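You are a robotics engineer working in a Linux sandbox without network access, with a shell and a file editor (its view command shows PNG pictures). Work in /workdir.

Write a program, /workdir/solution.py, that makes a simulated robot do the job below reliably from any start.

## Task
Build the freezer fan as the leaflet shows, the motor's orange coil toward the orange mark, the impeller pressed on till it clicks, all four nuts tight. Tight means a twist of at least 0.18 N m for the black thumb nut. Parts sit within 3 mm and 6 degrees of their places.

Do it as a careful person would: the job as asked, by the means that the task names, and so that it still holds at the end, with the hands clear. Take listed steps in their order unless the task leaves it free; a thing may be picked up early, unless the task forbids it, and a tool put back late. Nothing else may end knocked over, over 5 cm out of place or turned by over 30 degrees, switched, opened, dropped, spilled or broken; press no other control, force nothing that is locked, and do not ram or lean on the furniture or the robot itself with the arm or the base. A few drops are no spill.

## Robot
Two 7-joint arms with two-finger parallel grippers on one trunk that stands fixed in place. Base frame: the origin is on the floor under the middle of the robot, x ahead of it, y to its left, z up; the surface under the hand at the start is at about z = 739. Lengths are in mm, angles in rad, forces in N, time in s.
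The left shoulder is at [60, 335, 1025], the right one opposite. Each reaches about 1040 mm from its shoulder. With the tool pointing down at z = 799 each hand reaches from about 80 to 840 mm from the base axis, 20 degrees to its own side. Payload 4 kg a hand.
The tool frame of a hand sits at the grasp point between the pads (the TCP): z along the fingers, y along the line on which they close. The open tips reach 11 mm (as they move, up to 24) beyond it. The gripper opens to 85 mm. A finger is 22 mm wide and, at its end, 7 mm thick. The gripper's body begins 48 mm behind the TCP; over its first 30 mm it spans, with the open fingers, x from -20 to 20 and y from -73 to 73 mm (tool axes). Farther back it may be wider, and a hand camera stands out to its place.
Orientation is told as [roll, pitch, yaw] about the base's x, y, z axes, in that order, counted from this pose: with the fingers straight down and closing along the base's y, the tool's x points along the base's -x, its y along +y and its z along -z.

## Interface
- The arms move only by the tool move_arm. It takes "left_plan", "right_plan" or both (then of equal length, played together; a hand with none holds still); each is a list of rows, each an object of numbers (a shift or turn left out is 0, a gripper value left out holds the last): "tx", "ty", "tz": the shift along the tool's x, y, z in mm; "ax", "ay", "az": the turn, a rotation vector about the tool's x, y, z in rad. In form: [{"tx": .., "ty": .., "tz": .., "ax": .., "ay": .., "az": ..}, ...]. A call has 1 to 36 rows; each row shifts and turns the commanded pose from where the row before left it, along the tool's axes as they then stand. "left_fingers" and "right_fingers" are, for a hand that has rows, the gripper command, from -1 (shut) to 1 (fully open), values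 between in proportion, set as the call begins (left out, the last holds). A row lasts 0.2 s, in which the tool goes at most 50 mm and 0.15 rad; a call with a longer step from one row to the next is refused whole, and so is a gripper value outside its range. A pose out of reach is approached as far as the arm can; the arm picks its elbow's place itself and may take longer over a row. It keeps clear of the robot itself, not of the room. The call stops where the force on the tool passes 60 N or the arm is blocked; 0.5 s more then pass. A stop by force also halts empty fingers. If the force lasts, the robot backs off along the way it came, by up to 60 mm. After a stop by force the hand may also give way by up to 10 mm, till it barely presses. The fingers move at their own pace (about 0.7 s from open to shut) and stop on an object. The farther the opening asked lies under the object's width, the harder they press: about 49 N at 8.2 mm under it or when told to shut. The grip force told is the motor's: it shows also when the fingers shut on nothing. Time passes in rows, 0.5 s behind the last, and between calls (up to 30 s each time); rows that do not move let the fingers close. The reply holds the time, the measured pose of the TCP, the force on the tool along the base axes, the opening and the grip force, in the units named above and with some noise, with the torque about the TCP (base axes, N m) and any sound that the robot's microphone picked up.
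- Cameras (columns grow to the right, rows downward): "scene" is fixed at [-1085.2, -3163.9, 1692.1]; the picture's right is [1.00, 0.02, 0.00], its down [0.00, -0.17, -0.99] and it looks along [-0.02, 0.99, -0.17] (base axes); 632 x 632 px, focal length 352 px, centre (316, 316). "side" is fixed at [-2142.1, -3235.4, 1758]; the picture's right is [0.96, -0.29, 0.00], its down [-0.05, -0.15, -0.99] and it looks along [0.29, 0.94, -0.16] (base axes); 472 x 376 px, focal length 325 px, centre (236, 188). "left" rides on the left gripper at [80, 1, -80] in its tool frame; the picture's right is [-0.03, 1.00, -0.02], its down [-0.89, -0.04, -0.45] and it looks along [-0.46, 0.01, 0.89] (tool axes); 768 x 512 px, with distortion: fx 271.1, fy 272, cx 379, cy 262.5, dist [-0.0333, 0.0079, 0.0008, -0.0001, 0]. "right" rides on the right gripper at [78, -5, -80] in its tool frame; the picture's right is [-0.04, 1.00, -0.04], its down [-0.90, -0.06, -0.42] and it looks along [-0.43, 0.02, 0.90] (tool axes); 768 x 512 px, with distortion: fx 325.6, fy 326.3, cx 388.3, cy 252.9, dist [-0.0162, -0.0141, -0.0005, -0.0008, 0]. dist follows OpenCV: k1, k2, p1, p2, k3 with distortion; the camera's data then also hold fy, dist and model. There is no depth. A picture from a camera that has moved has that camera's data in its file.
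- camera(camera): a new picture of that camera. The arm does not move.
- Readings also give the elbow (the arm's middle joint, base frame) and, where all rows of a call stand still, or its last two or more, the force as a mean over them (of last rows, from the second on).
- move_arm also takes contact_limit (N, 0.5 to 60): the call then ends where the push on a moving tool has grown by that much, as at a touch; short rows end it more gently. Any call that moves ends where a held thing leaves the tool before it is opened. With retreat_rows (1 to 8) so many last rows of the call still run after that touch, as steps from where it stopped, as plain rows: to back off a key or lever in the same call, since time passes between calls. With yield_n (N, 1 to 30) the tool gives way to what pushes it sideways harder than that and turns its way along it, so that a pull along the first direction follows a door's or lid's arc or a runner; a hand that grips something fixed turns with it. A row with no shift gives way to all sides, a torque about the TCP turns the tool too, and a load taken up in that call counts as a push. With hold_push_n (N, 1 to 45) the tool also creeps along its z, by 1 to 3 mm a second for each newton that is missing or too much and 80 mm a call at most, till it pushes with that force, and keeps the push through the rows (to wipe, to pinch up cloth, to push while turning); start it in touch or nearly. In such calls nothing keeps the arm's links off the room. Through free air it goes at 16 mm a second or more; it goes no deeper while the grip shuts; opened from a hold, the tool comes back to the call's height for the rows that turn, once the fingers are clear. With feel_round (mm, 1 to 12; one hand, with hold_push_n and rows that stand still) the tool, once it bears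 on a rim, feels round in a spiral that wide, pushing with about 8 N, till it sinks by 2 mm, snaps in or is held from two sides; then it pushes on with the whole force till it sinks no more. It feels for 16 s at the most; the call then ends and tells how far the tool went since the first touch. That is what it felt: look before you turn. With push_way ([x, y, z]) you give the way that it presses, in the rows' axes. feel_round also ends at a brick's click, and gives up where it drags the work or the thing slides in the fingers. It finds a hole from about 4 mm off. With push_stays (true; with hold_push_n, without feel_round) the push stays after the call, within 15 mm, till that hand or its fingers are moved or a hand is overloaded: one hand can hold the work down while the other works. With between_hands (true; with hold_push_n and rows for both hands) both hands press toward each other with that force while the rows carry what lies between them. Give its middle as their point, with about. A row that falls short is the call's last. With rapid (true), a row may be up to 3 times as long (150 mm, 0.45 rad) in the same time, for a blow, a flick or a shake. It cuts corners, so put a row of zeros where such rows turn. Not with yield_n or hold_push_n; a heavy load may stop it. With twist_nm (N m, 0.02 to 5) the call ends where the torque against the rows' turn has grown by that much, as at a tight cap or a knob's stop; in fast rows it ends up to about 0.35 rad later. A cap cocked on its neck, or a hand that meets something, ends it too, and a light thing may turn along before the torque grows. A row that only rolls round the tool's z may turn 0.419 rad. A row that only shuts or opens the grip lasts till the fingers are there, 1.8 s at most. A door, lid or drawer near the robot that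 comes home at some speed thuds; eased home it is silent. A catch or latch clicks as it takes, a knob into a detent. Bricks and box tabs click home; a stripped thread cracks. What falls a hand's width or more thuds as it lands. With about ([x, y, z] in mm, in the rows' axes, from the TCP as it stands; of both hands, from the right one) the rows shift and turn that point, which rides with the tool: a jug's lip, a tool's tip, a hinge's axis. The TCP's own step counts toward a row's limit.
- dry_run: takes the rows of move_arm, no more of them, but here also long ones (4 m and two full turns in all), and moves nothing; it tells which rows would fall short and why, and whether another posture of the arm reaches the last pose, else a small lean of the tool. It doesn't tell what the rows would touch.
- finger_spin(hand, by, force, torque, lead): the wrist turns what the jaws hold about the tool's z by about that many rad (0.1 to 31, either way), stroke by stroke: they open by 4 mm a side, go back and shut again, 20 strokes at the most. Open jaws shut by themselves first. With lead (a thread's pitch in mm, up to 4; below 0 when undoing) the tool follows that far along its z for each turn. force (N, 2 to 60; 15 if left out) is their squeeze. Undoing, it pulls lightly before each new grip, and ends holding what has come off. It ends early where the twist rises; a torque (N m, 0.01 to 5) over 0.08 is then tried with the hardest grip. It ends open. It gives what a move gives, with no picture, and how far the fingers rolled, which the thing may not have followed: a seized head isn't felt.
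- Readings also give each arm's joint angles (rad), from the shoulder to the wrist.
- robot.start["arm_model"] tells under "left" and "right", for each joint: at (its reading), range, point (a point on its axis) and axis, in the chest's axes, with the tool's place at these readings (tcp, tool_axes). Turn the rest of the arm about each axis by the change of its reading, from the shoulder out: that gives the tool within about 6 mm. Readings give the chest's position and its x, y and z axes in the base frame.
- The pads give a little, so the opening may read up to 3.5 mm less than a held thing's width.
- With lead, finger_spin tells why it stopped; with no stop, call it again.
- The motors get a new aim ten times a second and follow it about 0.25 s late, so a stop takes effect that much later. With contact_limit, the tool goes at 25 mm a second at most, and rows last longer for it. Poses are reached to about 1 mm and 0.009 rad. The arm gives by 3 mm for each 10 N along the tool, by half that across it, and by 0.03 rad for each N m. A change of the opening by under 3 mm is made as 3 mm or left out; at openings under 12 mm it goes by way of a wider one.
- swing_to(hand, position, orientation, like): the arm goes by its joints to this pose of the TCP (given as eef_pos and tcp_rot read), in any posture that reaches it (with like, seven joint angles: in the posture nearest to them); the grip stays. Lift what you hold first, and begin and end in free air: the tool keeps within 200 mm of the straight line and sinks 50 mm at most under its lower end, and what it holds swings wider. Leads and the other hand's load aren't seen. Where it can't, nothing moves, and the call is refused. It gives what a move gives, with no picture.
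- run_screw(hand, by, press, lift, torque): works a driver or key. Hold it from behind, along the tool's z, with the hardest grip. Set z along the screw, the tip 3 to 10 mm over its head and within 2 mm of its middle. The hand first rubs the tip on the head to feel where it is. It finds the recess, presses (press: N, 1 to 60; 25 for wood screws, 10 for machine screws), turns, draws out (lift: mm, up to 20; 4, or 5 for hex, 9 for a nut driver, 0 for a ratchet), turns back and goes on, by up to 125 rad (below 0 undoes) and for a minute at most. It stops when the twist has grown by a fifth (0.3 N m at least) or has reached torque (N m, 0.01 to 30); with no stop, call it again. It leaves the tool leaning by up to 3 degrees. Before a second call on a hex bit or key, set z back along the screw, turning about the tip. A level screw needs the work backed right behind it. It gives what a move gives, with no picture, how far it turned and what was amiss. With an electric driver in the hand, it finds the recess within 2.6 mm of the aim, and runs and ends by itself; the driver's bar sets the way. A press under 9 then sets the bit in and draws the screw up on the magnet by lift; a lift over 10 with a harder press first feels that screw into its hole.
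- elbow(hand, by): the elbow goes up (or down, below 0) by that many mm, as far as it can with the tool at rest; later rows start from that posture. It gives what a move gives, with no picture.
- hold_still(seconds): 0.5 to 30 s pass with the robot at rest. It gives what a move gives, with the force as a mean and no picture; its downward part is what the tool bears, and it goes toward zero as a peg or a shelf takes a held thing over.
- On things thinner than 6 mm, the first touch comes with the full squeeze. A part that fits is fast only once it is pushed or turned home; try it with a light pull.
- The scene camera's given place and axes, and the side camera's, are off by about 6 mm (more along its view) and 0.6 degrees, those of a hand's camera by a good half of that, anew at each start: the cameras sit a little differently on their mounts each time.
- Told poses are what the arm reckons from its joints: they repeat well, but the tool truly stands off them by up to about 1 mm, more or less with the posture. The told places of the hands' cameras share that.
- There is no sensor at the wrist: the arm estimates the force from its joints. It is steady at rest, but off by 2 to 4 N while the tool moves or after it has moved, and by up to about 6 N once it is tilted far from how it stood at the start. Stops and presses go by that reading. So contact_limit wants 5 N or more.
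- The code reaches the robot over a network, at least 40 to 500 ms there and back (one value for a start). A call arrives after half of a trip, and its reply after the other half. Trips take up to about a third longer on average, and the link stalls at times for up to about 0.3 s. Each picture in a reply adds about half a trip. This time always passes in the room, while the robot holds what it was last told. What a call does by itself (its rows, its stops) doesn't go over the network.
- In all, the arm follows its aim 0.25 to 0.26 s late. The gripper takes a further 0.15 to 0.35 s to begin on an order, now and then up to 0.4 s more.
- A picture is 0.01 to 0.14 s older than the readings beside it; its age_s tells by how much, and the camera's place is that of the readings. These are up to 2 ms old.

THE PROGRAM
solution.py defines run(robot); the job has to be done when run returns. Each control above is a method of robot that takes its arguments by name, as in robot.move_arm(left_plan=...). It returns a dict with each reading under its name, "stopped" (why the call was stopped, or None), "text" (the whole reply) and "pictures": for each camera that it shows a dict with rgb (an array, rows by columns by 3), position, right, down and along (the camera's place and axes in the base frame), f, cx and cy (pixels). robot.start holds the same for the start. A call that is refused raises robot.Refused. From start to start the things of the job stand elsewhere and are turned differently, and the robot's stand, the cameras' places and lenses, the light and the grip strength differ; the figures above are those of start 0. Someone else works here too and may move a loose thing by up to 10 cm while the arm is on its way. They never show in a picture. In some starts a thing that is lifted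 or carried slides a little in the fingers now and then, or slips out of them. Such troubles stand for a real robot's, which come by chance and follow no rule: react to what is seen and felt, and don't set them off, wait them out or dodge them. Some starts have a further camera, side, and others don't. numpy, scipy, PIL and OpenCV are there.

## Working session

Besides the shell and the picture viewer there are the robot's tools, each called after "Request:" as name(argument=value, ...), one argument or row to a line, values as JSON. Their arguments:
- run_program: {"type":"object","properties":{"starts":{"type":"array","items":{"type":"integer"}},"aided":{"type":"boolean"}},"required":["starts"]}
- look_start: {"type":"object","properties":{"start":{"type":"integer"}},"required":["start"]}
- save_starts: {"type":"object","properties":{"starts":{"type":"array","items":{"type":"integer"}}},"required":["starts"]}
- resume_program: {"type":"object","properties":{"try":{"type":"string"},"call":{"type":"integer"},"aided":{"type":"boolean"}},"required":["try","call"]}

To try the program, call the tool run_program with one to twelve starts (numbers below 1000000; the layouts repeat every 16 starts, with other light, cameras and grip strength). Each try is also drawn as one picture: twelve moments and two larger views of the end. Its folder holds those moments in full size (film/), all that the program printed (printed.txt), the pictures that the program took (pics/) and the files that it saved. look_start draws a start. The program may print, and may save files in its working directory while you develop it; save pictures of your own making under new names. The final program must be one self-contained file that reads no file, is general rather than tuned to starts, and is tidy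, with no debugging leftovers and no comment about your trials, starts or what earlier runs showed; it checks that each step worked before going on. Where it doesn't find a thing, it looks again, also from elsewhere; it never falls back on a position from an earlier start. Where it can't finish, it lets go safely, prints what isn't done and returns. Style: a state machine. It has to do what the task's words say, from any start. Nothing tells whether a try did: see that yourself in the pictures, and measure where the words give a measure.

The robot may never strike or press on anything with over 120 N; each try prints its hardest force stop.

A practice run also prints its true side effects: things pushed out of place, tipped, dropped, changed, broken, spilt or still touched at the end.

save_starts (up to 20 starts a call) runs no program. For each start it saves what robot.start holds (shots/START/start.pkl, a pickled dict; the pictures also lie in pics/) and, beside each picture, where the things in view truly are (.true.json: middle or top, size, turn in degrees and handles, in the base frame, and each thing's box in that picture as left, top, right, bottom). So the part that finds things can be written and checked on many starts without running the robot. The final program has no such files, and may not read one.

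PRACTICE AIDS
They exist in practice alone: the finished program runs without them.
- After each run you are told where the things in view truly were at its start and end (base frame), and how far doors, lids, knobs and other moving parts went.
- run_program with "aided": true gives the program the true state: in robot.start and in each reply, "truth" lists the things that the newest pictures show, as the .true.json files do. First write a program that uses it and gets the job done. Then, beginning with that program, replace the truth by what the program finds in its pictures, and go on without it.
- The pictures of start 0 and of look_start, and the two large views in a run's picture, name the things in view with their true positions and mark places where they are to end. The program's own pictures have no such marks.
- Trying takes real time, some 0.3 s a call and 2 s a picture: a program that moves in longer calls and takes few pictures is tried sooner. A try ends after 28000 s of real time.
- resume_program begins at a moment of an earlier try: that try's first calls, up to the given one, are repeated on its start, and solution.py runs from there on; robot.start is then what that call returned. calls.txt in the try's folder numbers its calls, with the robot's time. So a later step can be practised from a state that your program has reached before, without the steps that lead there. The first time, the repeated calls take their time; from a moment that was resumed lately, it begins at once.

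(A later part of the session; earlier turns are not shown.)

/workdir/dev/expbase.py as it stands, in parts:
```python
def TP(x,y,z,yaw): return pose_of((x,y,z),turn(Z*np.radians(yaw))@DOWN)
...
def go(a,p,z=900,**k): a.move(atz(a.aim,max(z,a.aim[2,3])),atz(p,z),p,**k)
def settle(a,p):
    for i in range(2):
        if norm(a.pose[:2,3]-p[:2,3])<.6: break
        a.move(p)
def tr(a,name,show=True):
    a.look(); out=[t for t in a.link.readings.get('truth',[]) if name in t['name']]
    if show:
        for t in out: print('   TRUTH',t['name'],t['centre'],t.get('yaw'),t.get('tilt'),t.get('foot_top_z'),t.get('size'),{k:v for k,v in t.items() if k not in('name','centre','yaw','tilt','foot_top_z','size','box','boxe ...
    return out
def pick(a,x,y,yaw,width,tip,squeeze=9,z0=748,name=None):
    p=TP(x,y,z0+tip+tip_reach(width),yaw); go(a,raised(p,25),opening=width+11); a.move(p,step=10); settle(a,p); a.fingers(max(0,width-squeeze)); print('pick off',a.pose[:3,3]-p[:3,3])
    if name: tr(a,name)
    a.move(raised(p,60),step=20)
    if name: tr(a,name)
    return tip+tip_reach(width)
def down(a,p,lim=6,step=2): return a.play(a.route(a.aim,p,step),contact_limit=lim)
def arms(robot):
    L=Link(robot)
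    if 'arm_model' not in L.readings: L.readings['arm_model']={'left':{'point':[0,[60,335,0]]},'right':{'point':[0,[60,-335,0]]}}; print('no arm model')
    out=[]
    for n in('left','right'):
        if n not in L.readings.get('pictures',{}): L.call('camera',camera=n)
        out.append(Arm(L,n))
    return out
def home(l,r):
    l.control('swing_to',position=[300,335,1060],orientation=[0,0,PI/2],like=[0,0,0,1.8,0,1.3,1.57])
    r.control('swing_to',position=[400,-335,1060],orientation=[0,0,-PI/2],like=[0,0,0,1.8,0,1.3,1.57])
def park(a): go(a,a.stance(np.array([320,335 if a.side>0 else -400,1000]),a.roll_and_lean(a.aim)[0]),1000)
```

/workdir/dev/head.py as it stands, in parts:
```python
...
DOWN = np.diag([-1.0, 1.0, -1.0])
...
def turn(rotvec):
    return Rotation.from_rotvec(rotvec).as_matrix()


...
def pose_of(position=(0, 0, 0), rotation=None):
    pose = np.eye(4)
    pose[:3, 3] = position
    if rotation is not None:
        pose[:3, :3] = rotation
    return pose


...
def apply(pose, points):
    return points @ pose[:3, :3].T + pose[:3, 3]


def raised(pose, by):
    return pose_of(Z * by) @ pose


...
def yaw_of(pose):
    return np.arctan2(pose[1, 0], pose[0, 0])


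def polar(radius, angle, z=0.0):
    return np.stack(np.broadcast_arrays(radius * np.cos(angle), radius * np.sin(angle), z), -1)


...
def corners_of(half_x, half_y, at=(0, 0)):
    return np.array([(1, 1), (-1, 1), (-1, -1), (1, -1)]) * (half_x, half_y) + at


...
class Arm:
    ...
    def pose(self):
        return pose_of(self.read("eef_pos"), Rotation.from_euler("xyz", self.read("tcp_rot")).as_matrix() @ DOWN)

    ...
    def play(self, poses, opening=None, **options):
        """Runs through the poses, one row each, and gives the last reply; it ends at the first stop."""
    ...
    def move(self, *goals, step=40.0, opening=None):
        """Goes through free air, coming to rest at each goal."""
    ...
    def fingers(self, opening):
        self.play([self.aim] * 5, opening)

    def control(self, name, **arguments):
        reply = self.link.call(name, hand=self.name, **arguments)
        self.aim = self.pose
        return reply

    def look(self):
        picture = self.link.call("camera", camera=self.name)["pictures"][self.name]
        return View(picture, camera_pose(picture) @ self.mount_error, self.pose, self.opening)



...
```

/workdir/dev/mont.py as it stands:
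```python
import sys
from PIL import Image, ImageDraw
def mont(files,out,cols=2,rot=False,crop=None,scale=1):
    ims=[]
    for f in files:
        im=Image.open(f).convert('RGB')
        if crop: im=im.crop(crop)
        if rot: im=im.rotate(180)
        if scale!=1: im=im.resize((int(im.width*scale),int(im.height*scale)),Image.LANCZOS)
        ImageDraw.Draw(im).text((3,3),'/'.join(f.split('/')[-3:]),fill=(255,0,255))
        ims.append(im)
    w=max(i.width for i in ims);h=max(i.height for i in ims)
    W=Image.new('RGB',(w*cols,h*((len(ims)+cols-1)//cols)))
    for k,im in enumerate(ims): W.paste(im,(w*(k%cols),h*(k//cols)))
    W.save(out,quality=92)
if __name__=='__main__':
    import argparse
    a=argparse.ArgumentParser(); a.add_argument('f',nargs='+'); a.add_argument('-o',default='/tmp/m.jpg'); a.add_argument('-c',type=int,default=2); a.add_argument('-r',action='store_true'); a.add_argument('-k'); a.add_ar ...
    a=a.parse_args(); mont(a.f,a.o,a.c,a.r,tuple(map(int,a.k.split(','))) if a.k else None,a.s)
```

```bash
cd /workdir && head -62 runs/008_start0/printed.txt | cut -c1-210; ls runs/008_start0/pics | grep left.png
```

```text
#1 3.5 l swing_ {'position': [300, 335, 1060], 'orientation': [0.0, 0.0, 1.57], 'like': [0.0, 0.0, 0.0, 1.8, 0.0, 1.3, 1.57]} [300.2, 335.4, 1060.1] [0.002, 0.0, 1.574] F [-0.1, 0.6, -0.3] Mz 0.27 w 85.1 0.0  (
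#2 7.5 r swing_ {'position': [400, -335, 1060], 'orientation': [0.0, 0.0, -1.57], 'like': [0.0, 0.0, 0.0, 1.8, 0.0, 1.3, 1.57]} [400.4, -334.8, 1060.6] [0.0, 0.002, -1.569] F [-0.1, 0.2, -1.6] Mz -0.17 w 85.1 0
A48/10
#3 15.3 l move_a {'plan': 32, 'fingers': 0.39} [499.9, 58.7, 797.3] [0.0, -0.001, -1.744] F [-1.7, -0.4, 1.0] Mz 0.09 w 59.2 0.0  (4.2s)
#4 17.0 l move_a {'plan': 4} [500.6, 58.8, 772.8] [0.0, -0.001, -1.744] F [-1.8, 0.6, 0.4] Mz 0.18 w 59.2 0.1  (1.0s)
#5 18.2 l move_a {'plan': 2} [501.2, 58.4, 772.5] [0.002, -0.002, -1.735] F [-2.0, 1.2, 0.5] Mz 0.11 w 59.2 0.1  (0.7s)
#6 19.5 l move_a {'plan': 2} [501.3, 59.7, 772.4] [0.002, -0.002, -1.735] F [-1.6, 1.0, 0.5] Mz 0.09 w 59.2 0.0  (0.7s)
#7 21.9 l move_a {'plan': 5, 'fingers': -0.11} [501.5, 59.0, 780.3] [0.0, 0.005, -1.737] F [-3.9, 4.1, 12.6] Mz -0.1 w 40.7 15.8  (4.0s)
pick off [ 0.3  -0.3   7.63]
   TRUTH motor cushion [502.0, 59.0, 758.0] -99.0 0 [748.0, 768.0] [60.0, 48.0, 14.0] {}
#9 24.3 l move_a {'plan': 5} [501.6, 58.0, 832.7] [0.0, 0.005, -1.735] F [-1.2, 0.7, -0.9] Mz 0.1 w 38.9 6.2  (3.6s)
   TRUTH motor cushion [501.0, 59.0, 809.0] -99.0 0 [799.0, 820.0] [60.0, 48.0, 14.0] {}
#11 26.3 l move_a {'plan': 3} [440.7, 59.0, 873.0] [0.002, 0.005, -1.735] F [1.0, 1.2, -0.9] Mz 0.04 w 38.9 6.4  (2.0s)
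#12 27.9 l move_a {'plan': 3} [502.3, 58.5, 832.3] [0.0, -0.002, -1.744] F [-1.5, 0.8, -0.2] Mz 0.15 w 38.9 6.1  (2.0s)
   TRUTH motor cushion [502.0, 59.0, 809.0] -100.0 0 [798.0, 819.0] [60.0, 48.0, 14.0] {}
#14 29.9 l move_a {'plan': 3} [501.2, 58.9, 785.1] [-0.004, 0.0, -1.733] F [-0.9, 0.6, -0.6] Mz 0.13 w 38.9 6.0  (1.9s)
#15 31.7 l move_a {'plan': 8, 'contact_limit': 6} [501.2, 58.7, 781.7] [-0.004, 0.002, -1.735] F [-1.2, 0.7, 0.5] Mz 0.21 w 38.9 7.0 stopped in row 5 (left hand): TOUCH (2.8s)
#16 34.0 l move_a {'plan': 5, 'fingers': 0.39} [501.2, 58.7, 781.8] [-0.004, 0.0, -1.735] F [-1.0, 0.5, -0.8] Mz 0.22 w 58.8 0.0  (2.4s)
#17 35.4 l move_a {'plan': 3} [501.4, 58.4, 831.4] [-0.004, 0.0, -1.735] F [-1.0, 0.5, -0.3] Mz -0.01 w 58.8 0.1  (1.1s)
   TRUTH motor cushion [502.0, 59.0, 755.0] -99.0 0 [748.0, 761.0] [60.0, 48.0, 14.0] {}
B60/10
#19 40.8 l move_a {'plan': 20, 'fingers': 0.67} [501.7, 58.7, 794.4] [-0.005, -0.002, 2.983] F [-1.0, 2.2, 0.4] Mz 0.15 w 70.7 0.0  (3.1s)
#20 42.4 l move_a {'plan': 4} [502.5, 59.2, 770.6] [-0.004, 0.0, 2.983] F [-1.1, -0.2, 0.9] Mz 0.07 w 70.7 0.0  (1.2s)
#21 44.8 l move_a {'plan': 5, 'fingers': 0.18} [502.2, 59.1, 778.9] [-0.005, 0.002, 2.983] F [-4.4, 3.6, 14.8] Mz 0.03 w 53.6 17.7  (4.8s)
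pick off [0.2  0.1  8.67]
   TRUTH motor cushion [502.0, 60.0, 758.0] -99.0 0 [748.0, 768.0] [60.0, 48.0, 14.0] {}
#23 47.0 l move_a {'plan': 4} [501.5, 59.6, 830.2] [0.004, 0.003, 2.983] F [-0.4, 0.2, -2.0] Mz 0.08 w 50.3 2.8  (3.5s)
   TRUTH motor cushion [501.0, 60.0, 807.0] -99.0 1 [796.0, 819.0] [60.0, 48.0, 14.0] {}
#25 49.0 l move_a {'plan': 3} [441.6, 60.1, 870.0] [0.004, 0.003, 2.983] F [-0.4, 1.2, -0.2] Mz 0.02 w 50.3 2.9  (2.0s)
#26 50.4 l move_a {'plan': 3} [501.9, 59.4, 829.8] [0.004, 0.002, 2.983] F [-1.2, -0.3, -0.1] Mz 0.12 w 50.3 2.8  (1.7s)
   TRUTH motor cushion [501.0, 60.0, 807.0] -99.0 1 [796.0, 819.0] [60.0, 48.0, 14.0] {}
#28 52.4 l move_a {'plan': 3} [501.7, 58.5, 782.1] [0.004, 0.002, 2.983] F [-0.4, 1.5, -0.4] Mz 0.13 w 50.3 2.9  (1.7s)
#29 54.0 l move_a {'plan': 7, 'contact_limit': 6} [501.8, 58.5, 781.4] [0.004, 0.003, 2.983] F [-1.1, 1.3, 1.6] Mz 0.12 w 50.7 4.2 stopped in row 4 (left hand): TOUCH (2.8s)
#30 56.4 l move_a {'plan': 5, 'fingers': 0.67} [501.5, 58.7, 781.0] [0.004, 0.003, 2.983] F [0.0, 1.2, -0.5] Mz 0.19 w 71.8 0.1  (2.9s)
#31 57.9 l move_a {'plan': 3} [501.7, 58.7, 830.9] [0.004, 0.003, 2.983] F [-1.5, 0.4, -1.4] Mz 0.1 w 71.8 0.1  (0.8s)
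   TRUTH motor cushion [501.0, 59.0, 755.0] -99.0 0 [748.0, 761.0] [60.0, 48.0, 14.0] {}
C48/shut
#33 63.2 l move_a {'plan': 20, 'fingers': 0.39} [500.3, 59.9, 797.1] [0.0, 0.003, -1.725] F [-1.9, 1.9, 0.9] Mz 0.2 w 58.8 0.1  (2.7s)
#34 64.8 l move_a {'plan': 4} [501.2, 58.8, 773.0] [0.0, 0.003, -1.725] F [-2.9, 1.4, 0.0] Mz 0.05 w 58.8 0.1  (1.1s)
#35 67.8 l move_a {'plan': 5, 'fingers': -1.0} [507.5, 58.0, 785.2] [0.017, 0.002, -1.73] F [-0.5, 1.7, -0.3] Mz 0.1 w 1.5 0.6 stopped in row 1 (left hand): the held thing left the tool; the commanded pose is n
pick off [ 6.5  -1.   12.53]
   TRUTH motor cushion [486.0, 62.0, 755.0] -99.0 0 [748.0, 761.0] [60.0, 48.0, 14.0] {}
#37 69.9 l move_a {'plan': 4} [501.6, 58.8, 832.1] [0.004, -0.004, -1.73] F [-0.2, 0.2, -0.7] Mz -0.02 w 0.0 39.7  (2.7s)
   TRUTH motor cushion [486.0, 62.0, 755.0] -99.0 0 [748.0, 761.0] [60.0, 48.0, 14.0] {}
#39 71.9 l move_a {'plan': 3} [441.2, 58.7, 872.0] [0.0, -0.001, -1.728] F [-1.4, 1.7, 0.9] Mz 0.08 w 0.0 39.1  (1.1s)
#40 73.4 l move_a {'plan': 3} [502.1, 58.9, 831.7] [-0.002, -0.001, -1.728] F [-2.8, 0.7, -0.6] Mz 0.08 w 0.0 39.5  (1.0s)
   TRUTH motor cushion [486.0, 62.0, 755.0] -99.0 0 [748.0, 761.0] [60.0, 48.0, 14.0] {}
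#42 75.4 l move_a {'plan': 3} [501.0, 59.5, 784.9] [0.0, -0.001, -1.728] F [-1.4, 0.8, 0.5] Mz 0.07 w 0.0 38.6  (1.7s)
#43 76.9 l move_a {'plan': 8, 'contact_limit': 6} [501.1, 59.2, 784.9] [0.0, -0.001, -1.728] F [-1.3, 1.1, 1.6] Mz 0.08 w 0.0 39.0 stopped in row 3 (left hand): TOUCH (2.9s)
#44 79.4 l move_a {'plan': 5, 'fingers': 0.39} [501.0, 59.3, 784.7] [0.0, -0.001, -1.728] F [0.0, 0.4, 0.0] Mz 0.14 w 59.6 0.1  (2.7s)
#45 80.8 l move_a {'plan': 3} [500.7, 59.0, 834.4] [0.0, -0.001, -1.728] F [-0.5, 1.1, -0.7] Mz 0.05 w 59.6 0.1  (0.8s)
   TRUTH motor cushion [487.0, 62.0, 755.0] -99.0 0 [748.0, 761.0] [60.0, 48.0, 14.0] {}
Dwall
#47 84.0 l move_a {'plan': 9, 'fingers': -0.65} [508.9, 58.6, 802.9] [0.002, -0.003, -1.73] F [-0.8, 1.1, -0.2] Mz 0.14 w 15.2 0.1  (1.5s)
#48 85.6 l move_a {'plan': 4} [509.1, 58.3, 778.1] [0.002, -0.003, -1.73] F [-1.4, 1.1, 0.5] Mz 0.21 w 15.2 0.0  (0.9s)
#49 87.9 l move_a {'plan': 5, 'fingers': -1.0} [509.3, 58.1, 778.4] [0.001, 0.005, -1.73] F [-1.2, 0.8, 1.6] Mz 0.1 w 4.8 47.5  (3.7s)
pick off [ 0.27 -0.41  0.47]
   TRUTH motor cushion [489.0, 61.0, 755.0] -99.0 0 [748.0, 761.0] [60.0, 48.0, 14.0] {}
#51 90.0 l move_a {'plan': 4} [509.2, 58.1, 837.7] [0.001, 0.005, -1.73] F [-1.8, 1.8, -0.1] Mz 0.13 w 4.8 47.8  (2.8s)
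   TRUTH motor cushion [488.0, 61.0, 814.0] -99.0 1 [807.0, 821.0] [60.0, 48.0, 14.0] {}
#53 92.0 l move_a {'plan': 3} [449.3, 58.2, 877.6] [0.0, 0.005, -1.73] F [-1.5, 0.5, -0.2] Mz 0.15 w 4.8 47.4  (1.8s)
#54 93.4 l move_a {'plan': 3} [509.2, 58.2, 837.7] [0.001, 0.005, -1.73] F [-1.8, 0.3, -1.0] Mz 0.03 w 4.8 47.2  (1.6s)
000_left.png
011_left.png
013_left.png
017_left.png
023_left.png
028_left.png
031_left.png
034_left.png
041_left.png
046_left.png
049_left.png
052_left.png
059_left.png
064_left.png
066_left.png
070_left.png
076_left.png
```

```bash
cd /workdir && P=runs/008_start0/pics; python3 dev/mont.py $P/013_left.png $P/031_left.png $P/064_left.png $P/066_left.png -k 190,100,570,420 -s 1.3
```

```text
(no output)
```

View /tmp/m.jpg

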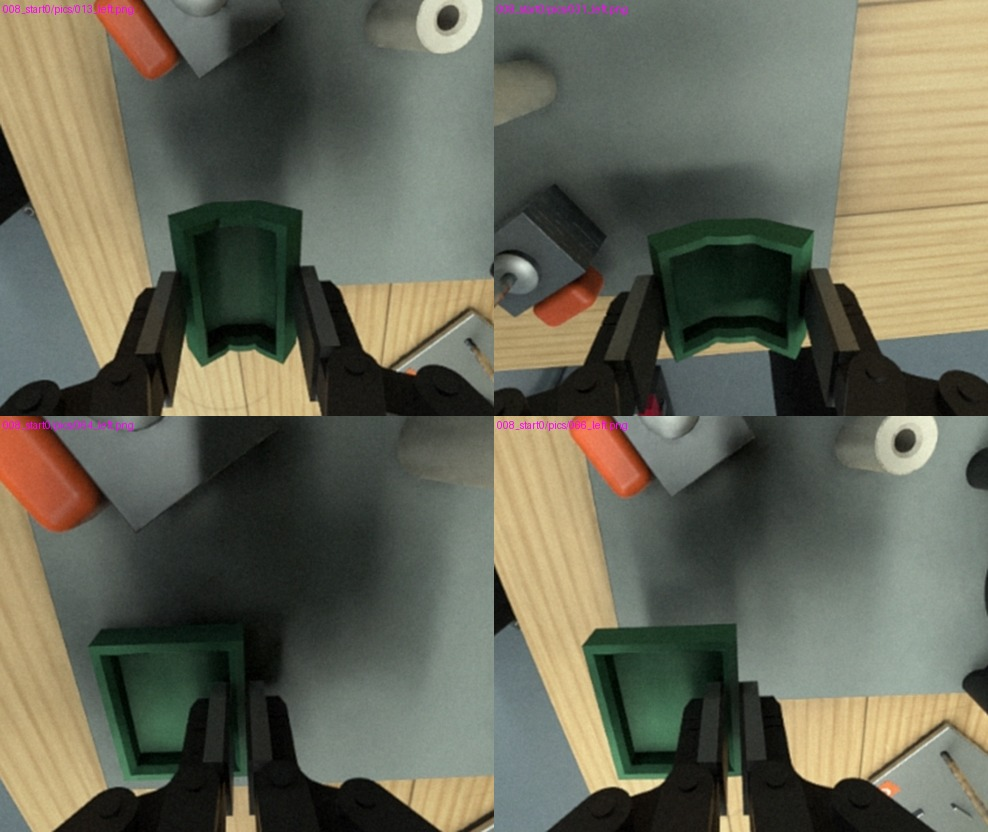

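```bash
cd /workdir && cat > dev/exp1.py <<'EOF'
def run(robot):
    l,r=arms(robot); home(l,r)
    pl=lambda:park(l); pr=lambda:park(r)
    go(r,TP(624.6,-153.8,790,-139.5),opening=66); r.move(TP(624.6,-153.8,766.6,-139.5),step=8); r.fingers(48)
    r.move(TP(570,-135,766.6,-110),TP(480,-115,766.6,-105),step=8); r.fingers(66); P=r.pose; cx,cy=P[:2,3]; yw=np.degrees(yaw_of(P[:3,:3]@DOWN)); pr(); cy+=.7
    print('PLATE',cx,cy,yw); top=745.7
    studs=apply(pose_of((cx,cy,0),turn(Z*np.radians(yw))),np.c_[corners_of(60,60),np.zeros(4)])
    print('CUSHION'); u=polar(21.4,np.radians(-99.6+90)); h=pick(l,501.2+u[0],59.3+u[1],-99.6,5,5.5); u=polar(21.4,np.radians(yw+90)); p=TP(cx+u[0],cy+u[1],top+h,yw); go(l,raised(p,10)); settle(l,raised(p,10)); tr(l,'plate'); down(l,raised(p,-3)); print('seat',l.pose[2,3]-p[2,3]); l.fingers(16); l.move(raised(p,50)); tr(l,'cushion')
    print('MOTOR'); h=pick(l,508.9,156,-67.2-90,48,14); p=TP(cx,cy,top+4+h,yw-90); go(l,raised(p,16)); settle(l,raised(p,16)); l.look(); down(l,raised(p,-5)); print('seat',l.pose[2,3]-p[2,3]); l.fingers(58); l.move(raised(p,70)); tr(l,'fan motor'); pl()
    print('RING'); h=pick(r,689.5,-402.3,-50,29,2,4,name='ring'); p=TP(cx,cy,top+41+h,yw); go(r,raised(p,35)); settle(r,raised(p,35)); r.look(); down(r,raised(p,-5)); print('seat',r.pose[2,3]-p[2,3]); r.play([r.aim]*6,hold_push_n=12); print('seat',r.pose[2,3]-p[2,3]); r.fingers(40); r.move(raised(p,50)); tr(r,'ring')
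    print('IMP'); h=pick(r,494.3,-359,-105,27,19.5,name='impel'); p=TP(cx,cy,top+51+h,yw); go(r,raised(p,26),910); settle(r,raised(p,26)); r.look(); down(r,raised(p,-5)); print('seat',r.pose[2,3]-p[2,3]);tr(r,'impel')
    for f in(10,20,30,40): r.play([r.aim]*5,hold_push_n=f); print('seat',r.pose[2,3]-p[2,3]); tr(r,'impel')
    r.fingers(40); r.move(raised(p,40)); tr(r,'impel'); pr()
    for (x,y,ya),s in zip(((564,235,180),(580,130.7,-90),(746,209,180),(581,163,180)),studs):
        print('SPACER'); h=pick(l,x,y,ya,19,36,5); p=TP(*s[:2],top+h,ya); go(l,raised(p,110),935); settle(l,raised(p,110)); l.look(); down(l,raised(p,90));  down(l,raised(p,-3),step=5); print('seat',l.pose[2,3]-p[2,3]); l.fingers(30); l.move(raised(p,85)); l.look()
    tr(l,'spacer')
    print('SHROUD'); u=polar(56,np.radians(-175.6-90)); h=pick(l,700.9+u[0],55.3+u[1],-175.6,4,21,name='shroud'); u=polar(56,np.radians(yw-180)); p=TP(cx+u[0],cy+u[1],top+48.2+h,yw-90)
    go(l,raised(p,63),925); settle(l,raised(p,63)); tr(l,'shroud'); down(l,raised(p,-3)); print('seat',l.pose[2,3]-p[2,3]); l.look(); l.fingers(16); l.move(raised(p,85)); tr(l,'shroud'); pl()
    print('GUARD'); h=pick(r,675.7,-545.8,-168.9+90,22,6,name='fan guard'); p=TP(cx,cy,top+83.9+h,yw); go(r,raised(p,26)); settle(r,raised(p,26)); r.look(); down(r,raised(p,-3)); print('seat',r.pose[2,3]-p[2,3]); r.fingers(32); r.move(raised(p,60)); tr(r,'fan guard')
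    print('NUT'); h=pick(r,484.5,-443.6,-105,26,4.5); p=TP(*studs[0][:2],850.4+h,-105); go(r,raised(p,6)); settle(r,raised(p,6)); r.look(); down(r,raised(p,-18),step=1); print('seat',r.pose[2,3]-p[2,3]); tr(r,'nut')
    for i in range(2): r.control('finger_spin',by=12,lead=1.5,torque=.25); print('seat',r.pose[2,3]-p[2,3]); tr(r,'nut')
EOF
cat dev/head.py dev/expbase.py dev/exp1.py > solution.py
```

```text
(no output)
```

Request:
run_program(
  starts=[0],
  aided=true,
)

```text
start 0: the program ran to its end; ended at 453 s after 156 calls; force stops 0; side effects: the hand isn't clear of fan base; picture: runs/009_start0/film.png
truly, at the start (base frame, mm): fan base plate middle [625.0, -153.0, 795.0], turned -139.0 degrees; motor cushion middle [501.0, 60.0, 755.0], turned -100.0 degrees; fan motor middle [501.0, 153.0, 780.0], turned -67.0 degrees; drip ring middle [690.0, -402.0, 753.0], turned 125.0 degrees; fan shroud middle [701.0, 56.0, 766.0], turned -176.0 degrees; fan guard middle [676.0, -545.0, 756.0], turned -169.0 degrees; fan spacer middle [564.0, 235.0, 772.0], turned -42.0 degrees; fan spacer middle [580.0, 131.0, 772.0], turned -92.0 degrees; fan spacer middle [746.0, 209.0, 772.0], turned 178.0 degrees; fan spacer middle [581.0, 163.0, 772.0], turned 97.0 degrees; fan impeller middle [495.0, -359.0, 762.0], turned -63.0 degrees; black thumb nut middle [485.0, -444.0, 755.0], turned -25.0 degrees; black thumb nut middle [502.0, 250.0, 755.0], turned -61.0 degrees; black thumb nut middle [652.0, -361.0, 755.0], turned 131.0 degrees; black thumb nut middle [366.0, -476.0, 755.0], turned -97.0 degrees; fan motor board middle [627.0, 121.0, 744.0], turned -100.0 degrees
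truly, at the end (base frame, mm): fan base plate middle [480.0, -115.0, 795.0], turned -106.0 degrees; motor cushion middle [481.0, -115.0, 753.0], turned -106.0 degrees; fan motor middle [473.0, -114.0, 782.0], turned -105.0 degrees; drip ring middle [481.0, -116.0, 792.0], turned 70.0 degrees; fan shroud middle [481.0, -115.0, 813.0], turned 164.0 degrees; fan guard middle [481.0, -115.0, 838.0], turned 164.0 degrees; fan spacer middle [522.0, -189.0, 770.0], turned -42.0 degrees; fan spacer middle [555.0, -74.0, 770.0], turned -91.0 degrees; fan spacer middle [439.0, -42.0, 770.0], turned 178.0 degrees; fan spacer middle [620.0, 88.0, 757.0], turned 98.0 degrees; fan impeller middle [481.0, -116.0, 812.0], turned -63.0 degrees; black thumb nut middle [522.0, -190.0, 842.0], turned 34.0 degrees; black thumb nut middle [502.0, 250.0, 755.0], turned -61.0 degrees; cleaning cupboard first door middle [205.0, 477.0, 953.0], turned to 0.0 degrees (shut 0.0, open 95.0); fan guard board middle [550.0, -443.0, 744.0], turned -115.0 degrees; fan motor board middle [627.0, 121.0, 744.0], turned -100.0 degrees
truly, parts that move: cleaning cupboard first door turns from 0 (shut) to 95 (open) degrees: 0 at the start, 0 to 0 on the way, 0 at the end
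(right hand): TOUCH (7.2s)
seat -0.3988138557760976
#141 319.2 r move_a {'plan': 5, 'fingers': -0.25} [480.8, -114.1, 859.6] [0.001, 0.0, -1.833] F [0.6, -1.2, -0.5] Mz 0.09 w 31.4 0.0  (4.9s)
#142 320.6 r move_a {'plan': 3} [480.9, -114.7, 920.2] [0.001, 0.0, -1.833] F [1.1, -1.1, -0.7] Mz -0.18 w 31.4 0.1  (0.9s)
   TRUTH fan guard [481.0, -114.0, 838.0] 165.0 0 [830.0, 846.0] [138.0, 138.0, 15.0] {}
NUT
#144 325.4 r move_a {'plan': 16, 'fingers': -0.13} [482.9, -443.9, 802.2] [0.0, 0.0, -1.831] F [-0.8, -1.1, -1.3] Mz 0.04 w 36.3 0.1  (2.6s)
#145 327.0 r move_a {'plan': 4} [483.4, -443.4, 776.6] [-0.002, 0.0, -1.831] F [0.4, 0.0, -0.1] Mz 0.18 w 36.3 0.0  (1.2s)
#146 328.3 r move_a {'plan': 2} [485.0, -443.5, 776.6] [-0.001, 0.0, -1.839] F [0.1, 0.2, -0.8] Mz -0.06 w 36.3 0.0  (0.9s)
#147 330.5 r move_a {'plan': 5, 'fingers': -0.6} [485.0, -443.5, 776.7] [0.0, 0.0, -1.839] F [0.1, 0.2, -0.7] Mz -0.07 w 25.2 37.8  (2.3s)
pick off [0.5  0.1  0.01]
#148 332.3 r move_a {'plan': 5} [484.2, -444.1, 837.2] [0.002, 0.002, -1.831] F [-0.7, 0.5, -1.0] Mz -0.02 w 25.2 38.0  (2.0s)
#149 336.0 r move_a {'plan': 13} [522.7, -187.4, 884.9] [0.002, -0.004, -1.833] F [0.0, -0.3, -0.2] Mz 0.05 w 25.2 38.0  (3.6s)
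#151 341.8 r move_a {'plan': 24, 'contact_limit': 6} [522.8, -188.0, 867.1] [0.0, -0.004, -1.834] F [0.5, 0.3, 0.6] Mz 0.12 w 25.2 38.8 stopped in row 22 (right hand): TOUCH (10.7s)
seat -11.990383768572201
   TRUTH black thumb nut [523.0, -188.0, 845.0] -25.0 0 [838.0, 853.0] [26.0, 26.0, 15.0] {}
   TRUTH black thumb nut [502.0, 250.0, 755.0] -61.0 0 [748.0, 762.0] [26.0, 26.0, 15.0] {}
   TRUTH black thumb nut [652.0, -361.0, 755.0] 131.0 0 [748.0, 762.0] [26.0, 26.0, 15.0] {}
#153 391.8 r finger {'by': 12, 'lead': 1.5, 'torque': 0.25} [522.9, -188.3, 865.5] [0.005, 0.0, 1.88] F [-0.4, -0.4, -1.0] Mz -0.11 w 37.7 0.1 fingers rolled: 12.008 | strokes: 5 (118.8s)
seat -13.590383768572224
   TRUTH black thumb nut [523.0, -188.0, 844.0] 5.0 0 [836.0, 851.0] [26.0, 26.0, 15.0] {}
   TRUTH black thumb nut [502.0, 250.0, 755.0] -61.0 0 [748.0, 762.0] [26.0, 26.0, 15.0] {}
#155 452.8 r finger {'by': 12, 'lead': 1.5, 'torque': 0.25} [522.5, -188.7, 865.2] [0.012, -0.002, 2.436] F [-0.5, -0.6, -0.2] Mz -0.02 w 37.7 0.1 fingers rolled: 12.008 | strokes: 6 (142.4s)
seat -13.890383768572178
   TRUTH black thumb nut [522.0, -190.0, 842.0] 34.0 0 [834.0, 849.0] [26.0, 26.0, 15.0] {}
   TRUTH black thumb nut [502.0, 250.0, 755.0] -61.0 0 [748.0, 762.0] [26.0, 26.0, 15.0] {}
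```

```bash
cd /workdir; sed -n '9,200p' runs/009_start0/printed.txt | sed -E "s/move_a //; s/\{'plan': /{/; s/\[-?0\.0[0-9]*, -?0\.0[0-9]*, (-?[0-9.]+)\]/\1/; s/'contact_limit'/cl/; s/'fingers'/f/; s/stopped in row/row/" | grep -v "{2}" | cut -c1-200
```

```text
PLATE 480.6 -114.39999999999999 -105.08045962699299
CUSHION
#9 36.2 l {32, f: -0.62} [521.3, 54.7, 802.9] -1.744 F [-1.2, 0.2, 0.8] Mz 0.16 w 15.9 0.1  (4.3s)
#10 37.8 l {4} [522.0, 55.6, 778.5] -1.74 F [-0.5, 0.2, 0.6] Mz 0.15 w 15.9 0.1  (1.1s)
#11 40.3 l {5, f: -1.0} [522.0, 55.5, 778.4] -1.74 F [-0.6, 0.2, 0.6] Mz 0.15 w 4.8 46.9  (3.5s)
pick off [-0.3  -0.23  0.43]
#12 41.9 l {4} [522.1, 54.9, 838.5] -1.74 F [-0.5, 1.3, -1.2] Mz 0.07 w 4.8 46.8  (2.8s)
#13 45.4 l {13} [500.4, -120.2, 784.9] -1.828 F [-1.7, 0.9, -0.7] Mz 0.1 w 4.8 46.6  (4.9s)
   TRUTH fan base plate [480.0, -114.0, 795.0] -105.0 0 [739.0, 850.0] [155.0, 155.0, 110.0] {}
#16 49.4 l {7, cl: 6} [500.9, -119.7, 776.6] -1.836 F [-1.0, 1.6, 1.1] Mz 0.14 w 4.8 46.7 row 7 (left hand): TOUCH (3.5s)
seat 0.9314297616567728
#17 51.7 l {5, f: -0.62} [500.9, -119.7, 776.6] -1.836 F [-0.8, 1.7, 0.8] Mz 0.14 w 15.9 0.0  (1.9s)
#18 53.1 l {3} [501.5, -120.6, 825.8] -1.836 F [-0.3, 0.8, 0.9] Mz 0.04 w 15.9 0.0  (0.9s)
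   TRUTH motor cushion [481.0, -114.0, 753.0] -105.0 0 [746.0, 760.0] [60.0, 48.0, 14.0] {}
MOTOR
#20 57.7 l {16, f: 0.39} [508.5, 156.1, 808.8] -2.742 F [-0.2, 0.4, -0.7] Mz 0.08 w 59.6 0.0  (2.3s)
#21 59.4 l {4} [508.8, 156.1, 784.0] -2.742 F [-1.6, 1.2, 0.2] Mz 0.17 w 59.6 0.0  (1.0s)
#22 61.6 l {5, f: -0.08} [508.8, 156.2, 784.0] -2.742 F [-1.9, 1.1, -0.2] Mz 0.11 w 48.5 41.3  (3.1s)
pick off [-0.1   0.2   0.33]
#23 63.2 l {4} [508.9, 155.9, 843.8] -2.742 F [-1.2, 1.8, -4.7] Mz 0.11 w 48.5 40.7  (2.0s)
#24 67.1 l {15} [480.1, -114.5, 801.4] 2.88 F [0.1, -0.2, -4.2] Mz -0.03 w 48.5 41.1  (4.1s)
#26 70.6 l {11, cl: 6} [480.3, -114.4, 786.2] 2.882 F [-0.8, 0.2, -0.5] Mz 0.04 w 48.5 41.6 row 11 (left hand): TOUCH (3.4s)
seat 0.8259181549976802
#27 72.8 l {5, f: 0.36} [480.3, -114.4, 786.2] 2.882 F [-1.2, 0.7, 1.5] Mz 0.05 w 58.1 0.2  (2.0s)
#28 74.3 l {3} [481.0, -114.3, 855.9] 2.871 F [-2.1, 1.3, 0.3] Mz 0.14 w 58.1 0.0  (0.9s)
   TRUTH fan motor [473.0, -112.0, 782.0] -105.0 0 [750.0, 815.0] [48.0, 53.0, 65.0] {}
   TRUTH fan motor board [627.0, 121.0, 744.0] -100.0 0 [739.0, 748.0] [270.0, 332.0, 8.0] {}
#30 79.6 l {20} [319.7, 334.2, 1001.9] -2.59 F [-1.6, 0.8, 0.0] Mz 0.0 w 58.1 0.1  (2.7s)
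RING
#31 85.3 r {21, f: -0.06} [689.4, -402.6, 798.3] -0.876 F [-0.8, 0.5, 1.0] Mz -0.01 w 40.0 0.0  (3.2s)
#32 87.0 r {4} [689.0, -402.7, 773.9] -0.876 F [0.2, 0.6, 0.2] Mz 0.01 w 40.0 0.2  (1.1s)
#34 90.4 r {5, f: -0.41} [689.7, -402.6, 773.9] -0.871 F [0.4, 0.5, -0.4] Mz 0.01 w 28.9 18.7  (1.7s)
pick off [ 0.2  -0.3  -0.09]
   TRUTH drip ring [689.0, -402.0, 753.0] 125.0 0 [748.0, 757.0] [29.0, 29.0, 10.0] {}
#36 92.6 r {4} [689.8, -402.5, 834.3] -0.871 F [0.6, 0.8, -1.0] Mz -0.11 w 28.9 18.7  (1.8s)
   TRUTH drip ring [689.0, -402.0, 813.0] 125.0 0 [808.0, 817.0] [29.0, 29.0, 10.0] {}
#38 97.2 r {16} [480.1, -114.6, 846.6] -1.829 F [-0.2, 0.0, -0.4] Mz 0.12 w 28.9 18.6  (4.1s)
#40 102.6 r {20, cl: 6} [480.6, -114.7, 813.4] -1.838 F [-1.0, 0.3, 1.0] Mz 0.04 w 28.9 18.7 row 20 (right hand): TOUCH (5.5s)
seat 0.7147078706015009
#41 104.6 r {6, 'hold_push_n': 12} [481.0, -114.5, 813.3] -1.84 F [-2.7, -1.8, 11.4] Mz 0.09 w 28.9 19.3  (4.0s)
seat 0.6147078706014781
#42 107.3 r {5, f: -0.06} [480.9, -114.6, 813.4] -1.838 F [-0.8, -0.1, -0.1] Mz 0.11 w 40.0 0.1  (2.8s)
#43 108.7 r {3} [479.8, -115.2, 856.4] -1.831 F [-0.2, -0.7, -1.2] Mz -0.11 w 40.0 0.0  (0.8s)
   TRUTH drip ring [481.0, -114.0, 792.0] 70.0 0 [787.0, 797.0] [29.0, 29.0, 10.0] {}
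IMP
#45 113.1 r {15, f: -0.11} [494.1, -358.6, 813.1] -1.833 F [-0.8, -0.1, -0.2] Mz 0.04 w 37.4 0.0  (2.1s)
#46 114.8 r {4} [494.2, -359.5, 789.8] -1.833 F [-0.7, -0.1, 0.2] Mz 0.09 w 37.4 0.1  (0.9s)
#47 117.0 r {5, f: -0.58} [494.3, -359.4, 790.1] -1.833 F [-0.6, -0.1, 0.4] Mz 0.08 w 26.3 38.8  (2.8s)
pick off [ 0.   -0.4  -1.53]
   TRUTH fan impeller [495.0, -359.0, 762.0] -63.0 0 [748.0, 776.0] [100.0, 100.0, 28.0] {}
#49 119.4 r {5} [494.7, -359.5, 850.9] -1.833 F [-0.3, 0.1, -0.9] Mz -0.1 w 26.3 38.6  (2.4s)
   TRUTH fan impeller [495.0, -359.0, 822.0] -63.0 0 [808.0, 837.0] [100.0, 100.0, 28.0] {}
#51 123.5 r {14} [480.0, -114.2, 865.6] -1.827 F [0.4, 0.8, -0.5] Mz 0.01 w 26.3 39.1  (3.7s)
#54 129.4 r {16, cl: 6} [480.7, -114.3, 841.0] -1.834 F [0.5, -0.5, 1.0] Mz 0.1 w 26.3 38.5 row 16 (right hand): TOUCH (5.2s)
seat 0.6733092880192544
   TRUTH fan impeller [481.0, -114.0, 813.0] -63.0 0 [798.0, 827.0] [100.0, 100.0, 28.0] {}
#56 131.8 r {5, 'hold_push_n': 10} [480.9, -114.3, 840.8] -1.834 F [-0.6, -1.2, 9.4] Mz 0.1 w 26.3 38.6  (3.9s)
seat 0.4733092880192089
   TRUTH fan impeller [481.0, -114.0, 813.0] -63.0 0 [798.0, 827.0] [100.0, 100.0, 28.0] {}
#58 134.2 r {5, 'hold_push_n': 20} [481.0, -114.3, 840.7] -1.834 F [-3.3, -3.1, 20.8] Mz 0.09 w 26.3 37.9  (4.1s)
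seat 0.37330928801929986
   TRUTH fan impeller [482.0, -114.0, 813.0] -63.0 0 [798.0, 827.0] [100.0, 100.0, 28.0] {}
#60 136.5 r {5, 'hold_push_n': 30} [480.9, -114.5, 839.6] -1.834 F [-5.1, -4.9, 29.3] Mz 0.06 w 26.3 38.5 heard: snap (4.5s)
seat -0.7266907119807229
   TRUTH fan impeller [481.0, -114.0, 812.0] -63.0 0 [797.0, 826.0] [100.0, 100.0, 28.0] {}
#62 138.9 r {5, 'hold_push_n': 40} [481.0, -114.4, 839.5] -1.834 F [-7.8, -6.1, 39.9] Mz 0.05 w 26.3 38.9  (4.3s)
seat -0.8266907119807456
   TRUTH fan impeller [482.0, -114.0, 812.0] -62.0 0 [797.0, 826.0] [100.0, 100.0, 28.0] {}
#64 142.5 r {5, f: -0.06} [480.9, -115.3, 839.9] -1.834 F [0.2, -0.3, -0.3] Mz -0.04 w 40.0 0.1  (4.5s)
#65 144.0 r {3} [480.2, -114.1, 859.2] -1.834 F [-0.4, -0.5, -1.1] Mz -0.1 w 40.0 0.1  (0.8s)
   TRUTH fan impeller [481.0, -115.0, 812.0] -62.0 0 [798.0, 826.0] [100.0, 100.0, 28.0] {}
#67 148.7 r {17} [320.3, -399.9, 990.4] -2.559 F [-0.1, 0.1, -0.2] Mz -0.01 w 40.0 0.1  (2.4s)
SPACER
#68 152.8 l {14, f: -0.29} [563.6, 234.3, 834.4] 3.141 F [-1.1, 0.8, -0.4] Mz 0.11 w 30.0 0.0  (2.3s)
#69 154.4 l {4} [564.2, 235.1, 808.3] 3.141 F [-0.9, 0.0, 2.4] Mz 0.14 w 30.0 0.1  (0.9s)
#70 156.7 l {5, f: -0.67} [564.1, 235.2, 808.2] 3.141 F [-0.9, 0.0, 2.5] Mz 0.14 w 18.9 23.9  (2.8s)
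pick off [ 0.1   0.2  -0.31]
#71 158.5 l {5} [563.5, 235.0, 868.7] 3.141 F [-0.8, 0.9, -0.4] Mz 0.06 w 18.9 23.5  (2.5s)
#72 162.9 l {17} [522.7, -188.0, 915.8] 3.14 F [-1.8, 0.6, -0.4] Mz 0.11 w 18.9 24.0  (4.8s)
#74 166.4 l {10, cl: 6} [522.9, -188.2, 896.2] 3.14 F [-1.6, 0.9, 1.1] Mz 0.16 w 18.9 23.3  (3.8s)
#75 171.1 l {19, cl: 6} [523.1, -188.2, 806.6] 3.14 F [-1.6, 2.5, 5.6] Mz 0.18 w 18.9 23.5  (9.1s)
seat 0.39316982378238663
#76 173.8 l {5, f: -0.29} [523.2, -188.1, 806.7] 3.14 F [-0.4, 1.5, 1.1] Mz 0.18 w 30.0 0.1  (3.2s)
#77 175.6 l {4} [523.4, -188.0, 891.5] 3.14 F [-1.5, -0.1, -0.1] Mz 0.12 w 30.0 0.1  (1.2s)
SPACER
#79 180.7 l {19, f: -0.29} [579.6, 130.4, 833.3] -1.569 F [-0.4, 1.6, 0.2] Mz 0.15 w 30.0 0.0  (2.8s)
#80 182.4 l {4} [579.8, 130.7, 808.0] -1.569 F [0.0, -0.7, 2.5] Mz 0.21 w 30.0 0.1  (0.9s)
#81 184.6 l {5, f: -0.67} [579.9, 130.6, 808.3] -1.569 F [-0.1, -0.7, 2.5] Mz 0.21 w 18.5 19.1  (2.8s)
pick off [-0.1  -0.1  -0.21]
#82 186.5 l {5} [580.2, 130.9, 868.8] -1.569 F [-1.6, 0.3, -0.4] Mz -0.06 w 18.5 19.3  (2.4s)
#83 189.7 l {12} [553.6, -72.1, 916.2] -1.571 F [-0.3, 0.6, -0.2] Mz 0.1 w 18.5 19.5  (4.2s)
#85 193.1 l {10, cl: 6} [553.6, -71.5, 895.7] -1.571 F [-0.8, 0.9, 0.5] Mz 0.1 w 18.5 19.3  (3.9s)
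#86 198.1 l {19, cl: 6} [553.8, -72.0, 806.6] -1.571 F [-1.4, 0.5, 1.5] Mz 0.18 w 18.5 19.3 row 19 (left hand): TOUCH (8.7s)
seat 0.39316982378238663
#87 200.3 l {5, f: -0.29} [553.8, -72.0, 806.6] -1.571 F [-1.4, 0.5, 0.9] Mz 0.18 w 30.0 0.1  (2.7s)
#88 202.0 l {4} [554.0, -72.2, 892.0] -1.571 F [-0.6, -0.1, 0.7] Mz 0.01 w 30.0 0.0  (1.1s)
SPACER
#90 207.1 l {19, f: -0.29} [746.5, 208.1, 833.0] 3.136 F [-1.8, -0.3, 0.1] Mz 0.13 w 30.0 0.0  (2.8s)
#91 208.8 l {4} [745.6, 208.7, 808.4] -3.14 F [0.1, 1.2, 0.7] Mz 0.25 w 30.0 0.0  (1.0s)
#92 211.0 l {5, f: -0.67} [745.6, 208.7, 808.7] -3.14 F [0.2, 1.2, 0.9] Mz 0.25 w 18.5 18.9  (3.0s)
pick off [-0.4  -0.3   0.19]
#93 212.9 l {5} [746.7, 208.8, 868.4] -3.14 F [-0.2, 0.8, -0.6] Mz 0.06 w 18.5 19.6  (2.6s)
#94 217.2 l {16} [438.7, -40.6, 916.9] 3.142 F [-2.1, 0.9, 1.0] Mz 0.08 w 18.5 19.2  (5.6s)
#96 220.8 l {11, cl: 6} [438.4, -40.8, 896.8] -3.141 F [-1.4, -0.3, 1.3] Mz 0.24 w 18.5 19.3  (5.4s)
#97 225.4 l {19, cl: 6} [438.5, -41.2, 807.3] -3.141 F [-2.4, 1.5, 6.2] Mz 0.23 w 18.5 19.2  (9.9s)
seat 1.0931698237823184
#98 228.1 l {5, f: -0.29} [438.5, -41.0, 807.3] -3.141 F [-0.8, 0.5, 0.9] Mz 0.22 w 30.0 0.1  (3.7s)
#99 229.7 l {4} [438.1, -40.5, 892.2] -3.141 F [-1.7, 1.1, -0.3] Mz 0.09 w 30.0 0.0  (1.0s)
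SPACER
#101 233.7 l {13, f: -0.29} [580.8, 162.8, 833.4] 3.141 F [-1.5, 0.1, -0.2] Mz 0.12 w 30.0 0.0  (2.4s)
#102 235.4 l {4} [581.3, 163.0, 808.9] -3.141 F [-0.6, 1.4, 1.3] Mz 0.17 w 30.0 0.1  (1.3s)
#103 237.7 l {5, f: -0.67} [581.2, 162.3, 808.9] -3.142 F [-0.5, 1.2, 0.2] Mz 0.07 w 19.2 23.3  (2.6s)
pick off [ 0.2  -0.7   0.39]
#104 239.3 l {4} [581.3, 162.5, 868.6] -3.142 F [-0.9, 1.3, -0.2] Mz 0.03 w 19.2 23.7  (1.9s)
#105 241.8 l {16} [498.3, 9.2, 934.4] 3.124 F [-1.6, 1.2, 0.9] Mz 0.15 w 14.1 0.0 heard: thud | row 8 (left hand): the held thing left the tool; the commanded pose is now the measured one (2.5s)
SETBACK the left arm stopped on its way: row 8 (left hand): the held thing left the tool; the commanded pose is now the measured one
#107 247.0 l {19} [406.6, -156.5, 915.9] 3.142 F [-0.3, 1.1, -0.6] Mz 0.14 w 14.1 0.1  (2.8s)
#109 250.4 l {10, cl: 6} [406.8, -156.9, 895.4] 3.142 F [0.0, 1.6, 1.0] Mz 0.19 w 14.1 0.0  (1.7s)
#110 255.0 l {19, cl: 6} [407.2, -157.1, 802.7] 3.142 F [-0.3, 0.9, 2.0] Mz 0.14 w 14.1 0.0  (2.7s)
seat -3.5068301762175906
#111 257.5 l {5, f: -0.29} [407.1, -156.9, 802.5] 3.142 F [-0.3, 0.9, 2.1] Mz 0.14 w 30.0 0.0  (1.4s)
#112 259.1 l {4} [406.9, -157.0, 891.0] 3.142 F [-1.5, 0.4, 0.5] Mz 0.2 w 30.0 0.0  (1.0s)
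   TRUTH fan spacer [524.0, -188.0, 770.0] -41.0 0 [746.0, 795.0] [19.0, 18.0, 48.0] {}
   TRUTH fan spacer [555.0, -71.0, 770.0] -90.0 0 [746.0, 795.0] [19.0, 18.0, 48.0] {}
   TRUTH fan spacer [439.0, -41.0, 770.0] 179.0 0 [746.0, 795.0] [19.0, 18.0, 48.0] {}
SHROUD
#115 264.4 l {17, f: -0.65} [696.4, 111.4, 816.9] -3.063 F [-1.5, 0.4, 0.4] Mz 0.17 w 14.8 0.0  (2.6s)
#116 266.1 l {4} [696.6, 111.1, 792.6] -3.063 F [-1.6, 0.0, 1.4] Mz 0.23 w 14.8 0.0  (0.9s)
#117 268.5 l {5, f: -1.0} [696.7, 111.1, 792.7] -3.063 F [-0.9, 0.2, 1.6] Mz 0.17 w 4.8 46.3  (3.1s)
pick off [ 0.1  -0.03 -0.73]
   TRUTH fan shroud [701.0, 56.0, 766.0] -175.0 0 [748.0, 784.0] [138.0, 138.0, 36.0] {}
#119 271.0 l {5} [696.3, 111.1, 853.0] -3.063 F [0.2, 0.9, -0.7] Mz 0.18 w 4.8 46.5  (2.5s)
   TRUTH fan shroud [701.0, 56.0, 826.0] -175.0 0 [808.0, 844.0] [138.0, 138.0, 36.0] {}
#121 275.0 l {13} [494.3, -59.7, 901.9] 2.875 F [-1.4, 1.5, 1.0] Mz 0.17 w 4.8 46.4  (3.6s)
   TRUTH fan shroud [481.0, -114.0, 875.0] 165.0 0 [856.0, 893.0] [138.0, 138.0, 36.0] {}
#125 285.8 l {33, cl: 6} [495.2, -60.6, 839.8] 2.878 F [-1.6, 1.9, 0.4] Mz 0.24 w 4.8 46.4 row 33 (left hand): TOUCH (14.7s)
seat 0.4683485566956733
#127 288.5 l {5, f: -0.62} [495.2, -60.7, 839.8] 2.878 F [-1.2, 1.1, 0.5] Mz 0.24 w 15.9 0.0  (4.5s)
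#128 290.2 l {4} [494.0, -60.9, 925.0] 2.878 F [-0.9, 1.2, -0.4] Mz -0.03 w 15.9 0.0  (1.0s)
   TRUTH fan shroud [481.0, -114.0, 813.0] 165.0 0 [795.0, 830.0] [138.0, 138.0, 36.0] {}
#130 295.0 l {17} [318.7, 335.0, 1000.3] -2.662 F [-0.4, 0.7, 0.0] Mz 0.05 w 15.9 0.1  (2.3s)
GUARD
#131 299.6 r {17, f: -0.22} [675.4, -545.7, 797.9] -1.376 F [-0.2, -0.7, 0.0] Mz -0.04 w 33.3 0.0  (2.4s)
#132 301.3 r {4} [675.8, -545.6, 776.4] -1.376 F [-0.1, -0.7, 0.3] Mz 0.16 w 33.3 0.2  (1.2s)
#133 303.7 r {5, f: -0.69} [676.0, -545.7, 777.0] -1.376 F [0.4, -1.2, 2.0] Mz 0.07 w 22.9 41.5  (3.4s)
pick off [ 0.3  0.1 -1.4]
   TRUTH fan guard [676.0, -546.0, 756.0] -169.0 0 [748.0, 763.0] [138.0, 138.0, 15.0] {}
   TRUTH fan guard board [550.0, -443.0, 744.0] -115.0 0 [739.0, 748.0] [270.0, 332.0, 8.0] {}
#135 306.1 r {5} [676.1, -545.5, 836.6] -1.376 F [-0.2, -0.3, -1.8] Mz -0.17 w 22.9 41.2  (2.3s)
   TRUTH fan guard [676.0, -545.0, 815.0] -169.0 0 [807.0, 823.0] [138.0, 138.0, 15.0] {}
   TRUTH fan guard board [550.0, -443.0, 744.0] -115.0 0 [739.0, 748.0] [270.0, 332.0, 8.0] {}
#137 311.1 r {18} [481.5, -113.7, 884.8] -1.835 F [-0.3, 0.3, -2.2] Mz 0.06 w 22.9 41.8  (4.7s)
#140 316.9 r {15, cl: 6} [480.8, -114.1, 859.6] -1.833 F [0.4, -1.5, -0.5] Mz 0.09 w 22.9 41.8 row 15 (right hand): TOUCH (7.2s)
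seat -0.3988138557760976
#141 319.2 r {5, f: -0.25} [480.8, -114.1, 859.6] -1.833 F [0.6, -1.2, -0.5] Mz 0.09 w 31.4 0.0  (4.9s)
#142 320.6 r {3} [480.9, -114.7, 920.2] -1.833 F [1.1, -1.1, -0.7] Mz -0.18 w 31.4 0.1  (0.9s)
   TRUTH fan guard [481.0, -114.0, 838.0] 165.0 0 [830.0, 846.0] [138.0, 138.0, 15.0] {}
NUT
#144 325.4 r {16, f: -0.13} [482.9, -443.9, 802.2] -1.831 F [-0.8, -1.1, -1.3] Mz 0.04 w 36.3 0.1  (2.6s)
#145 327.0 r {4} [483.4, -443.4, 776.6] -1.831 F [0.4, 0.0, -0.1] Mz 0.18 w 36.3 0.0  (1.2s)
#147 330.5 r {5, f: -0.6} [485.0, -443.5, 776.7] -1.839 F [0.1, 0.2, -0.7] Mz -0.07 w 25.2 37.8  (2.3s)
pick off [0.5  0.1  0.01]
#148 332.3 r {5} [484.2, -444.1, 837.2] -1.831 F [-0.7, 0.5, -1.0] Mz -0.02 w 25.2 38.0  (2.0s)
#149 336.0 r {13} [522.7, -187.4, 884.9] -1.833 F [0.0, -0.3, -0.2] Mz 0.05 w 25.2 38.0  (3.6s)
#151 341.8 r {24, cl: 6} [522.8, -188.0, 867.1] -1.834 F [0.5, 0.3, 0.6] Mz 0.12 w 25.2 38.8 row 22 (right hand): TOUCH (10.7s)
seat -11.990383768572201
   TRUTH black thumb nut [523.0, -188.0, 845.0] -25.0 0 [838.0, 853.0] [26.0, 26.0, 15.0] {}
   TRUTH black thumb nut [502.0, 250.0, 755.0] -61.0 0 [748.0, 762.0] [26.0, 26.0, 15.0] {}
   TRUTH black thumb nut [652.0, -361.0, 755.0] 131.0 0 [748.0, 762.0] [26.0, 26.0, 15.0] {}
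#153 391.8 r finger {'by': 12, 'lead': 1.5, 'torque': 0.25} [522.9, -188.3, 865.5] 1.88 F [-0.4, -0.4, -1.0] Mz -0.11 w 37.7 0.1 fingers rolled: 12.008 | strokes: 5 (118.8s)
seat -13.590383768572224
   TRUTH black thumb nut [523.0, -188.0, 844.0] 5.0 0 [836.0, 851.0] [26.0, 26.0, 15.0] {}
   TRUTH black thumb nut [502.0, 250.0, 755.0] -61.0 0 [748.0, 762.0] [26.0, 26.0, 15.0] {}
#155 452.8 r finger {'by': 12, 'lead': 1.5, 'torque': 0.25} [522.5, -188.7, 865.2] 2.436 F [-0.5, -0.6, -0.2] Mz -0.02 w 37.7 0.1 fingers rolled: 12.008 | strokes: 6 (142.4s)
seat -13.890383768572178
   TRUTH black thumb nut [522.0, -190.0, 842.0] 34.0 0 [834.0, 849.0] [26.0, 26.0, 15.0] {}
   TRUTH black thumb nut [502.0, 250.0, 755.0] -61.0 0 [748.0, 762.0] [26.0, 26.0, 15.0] {}
```

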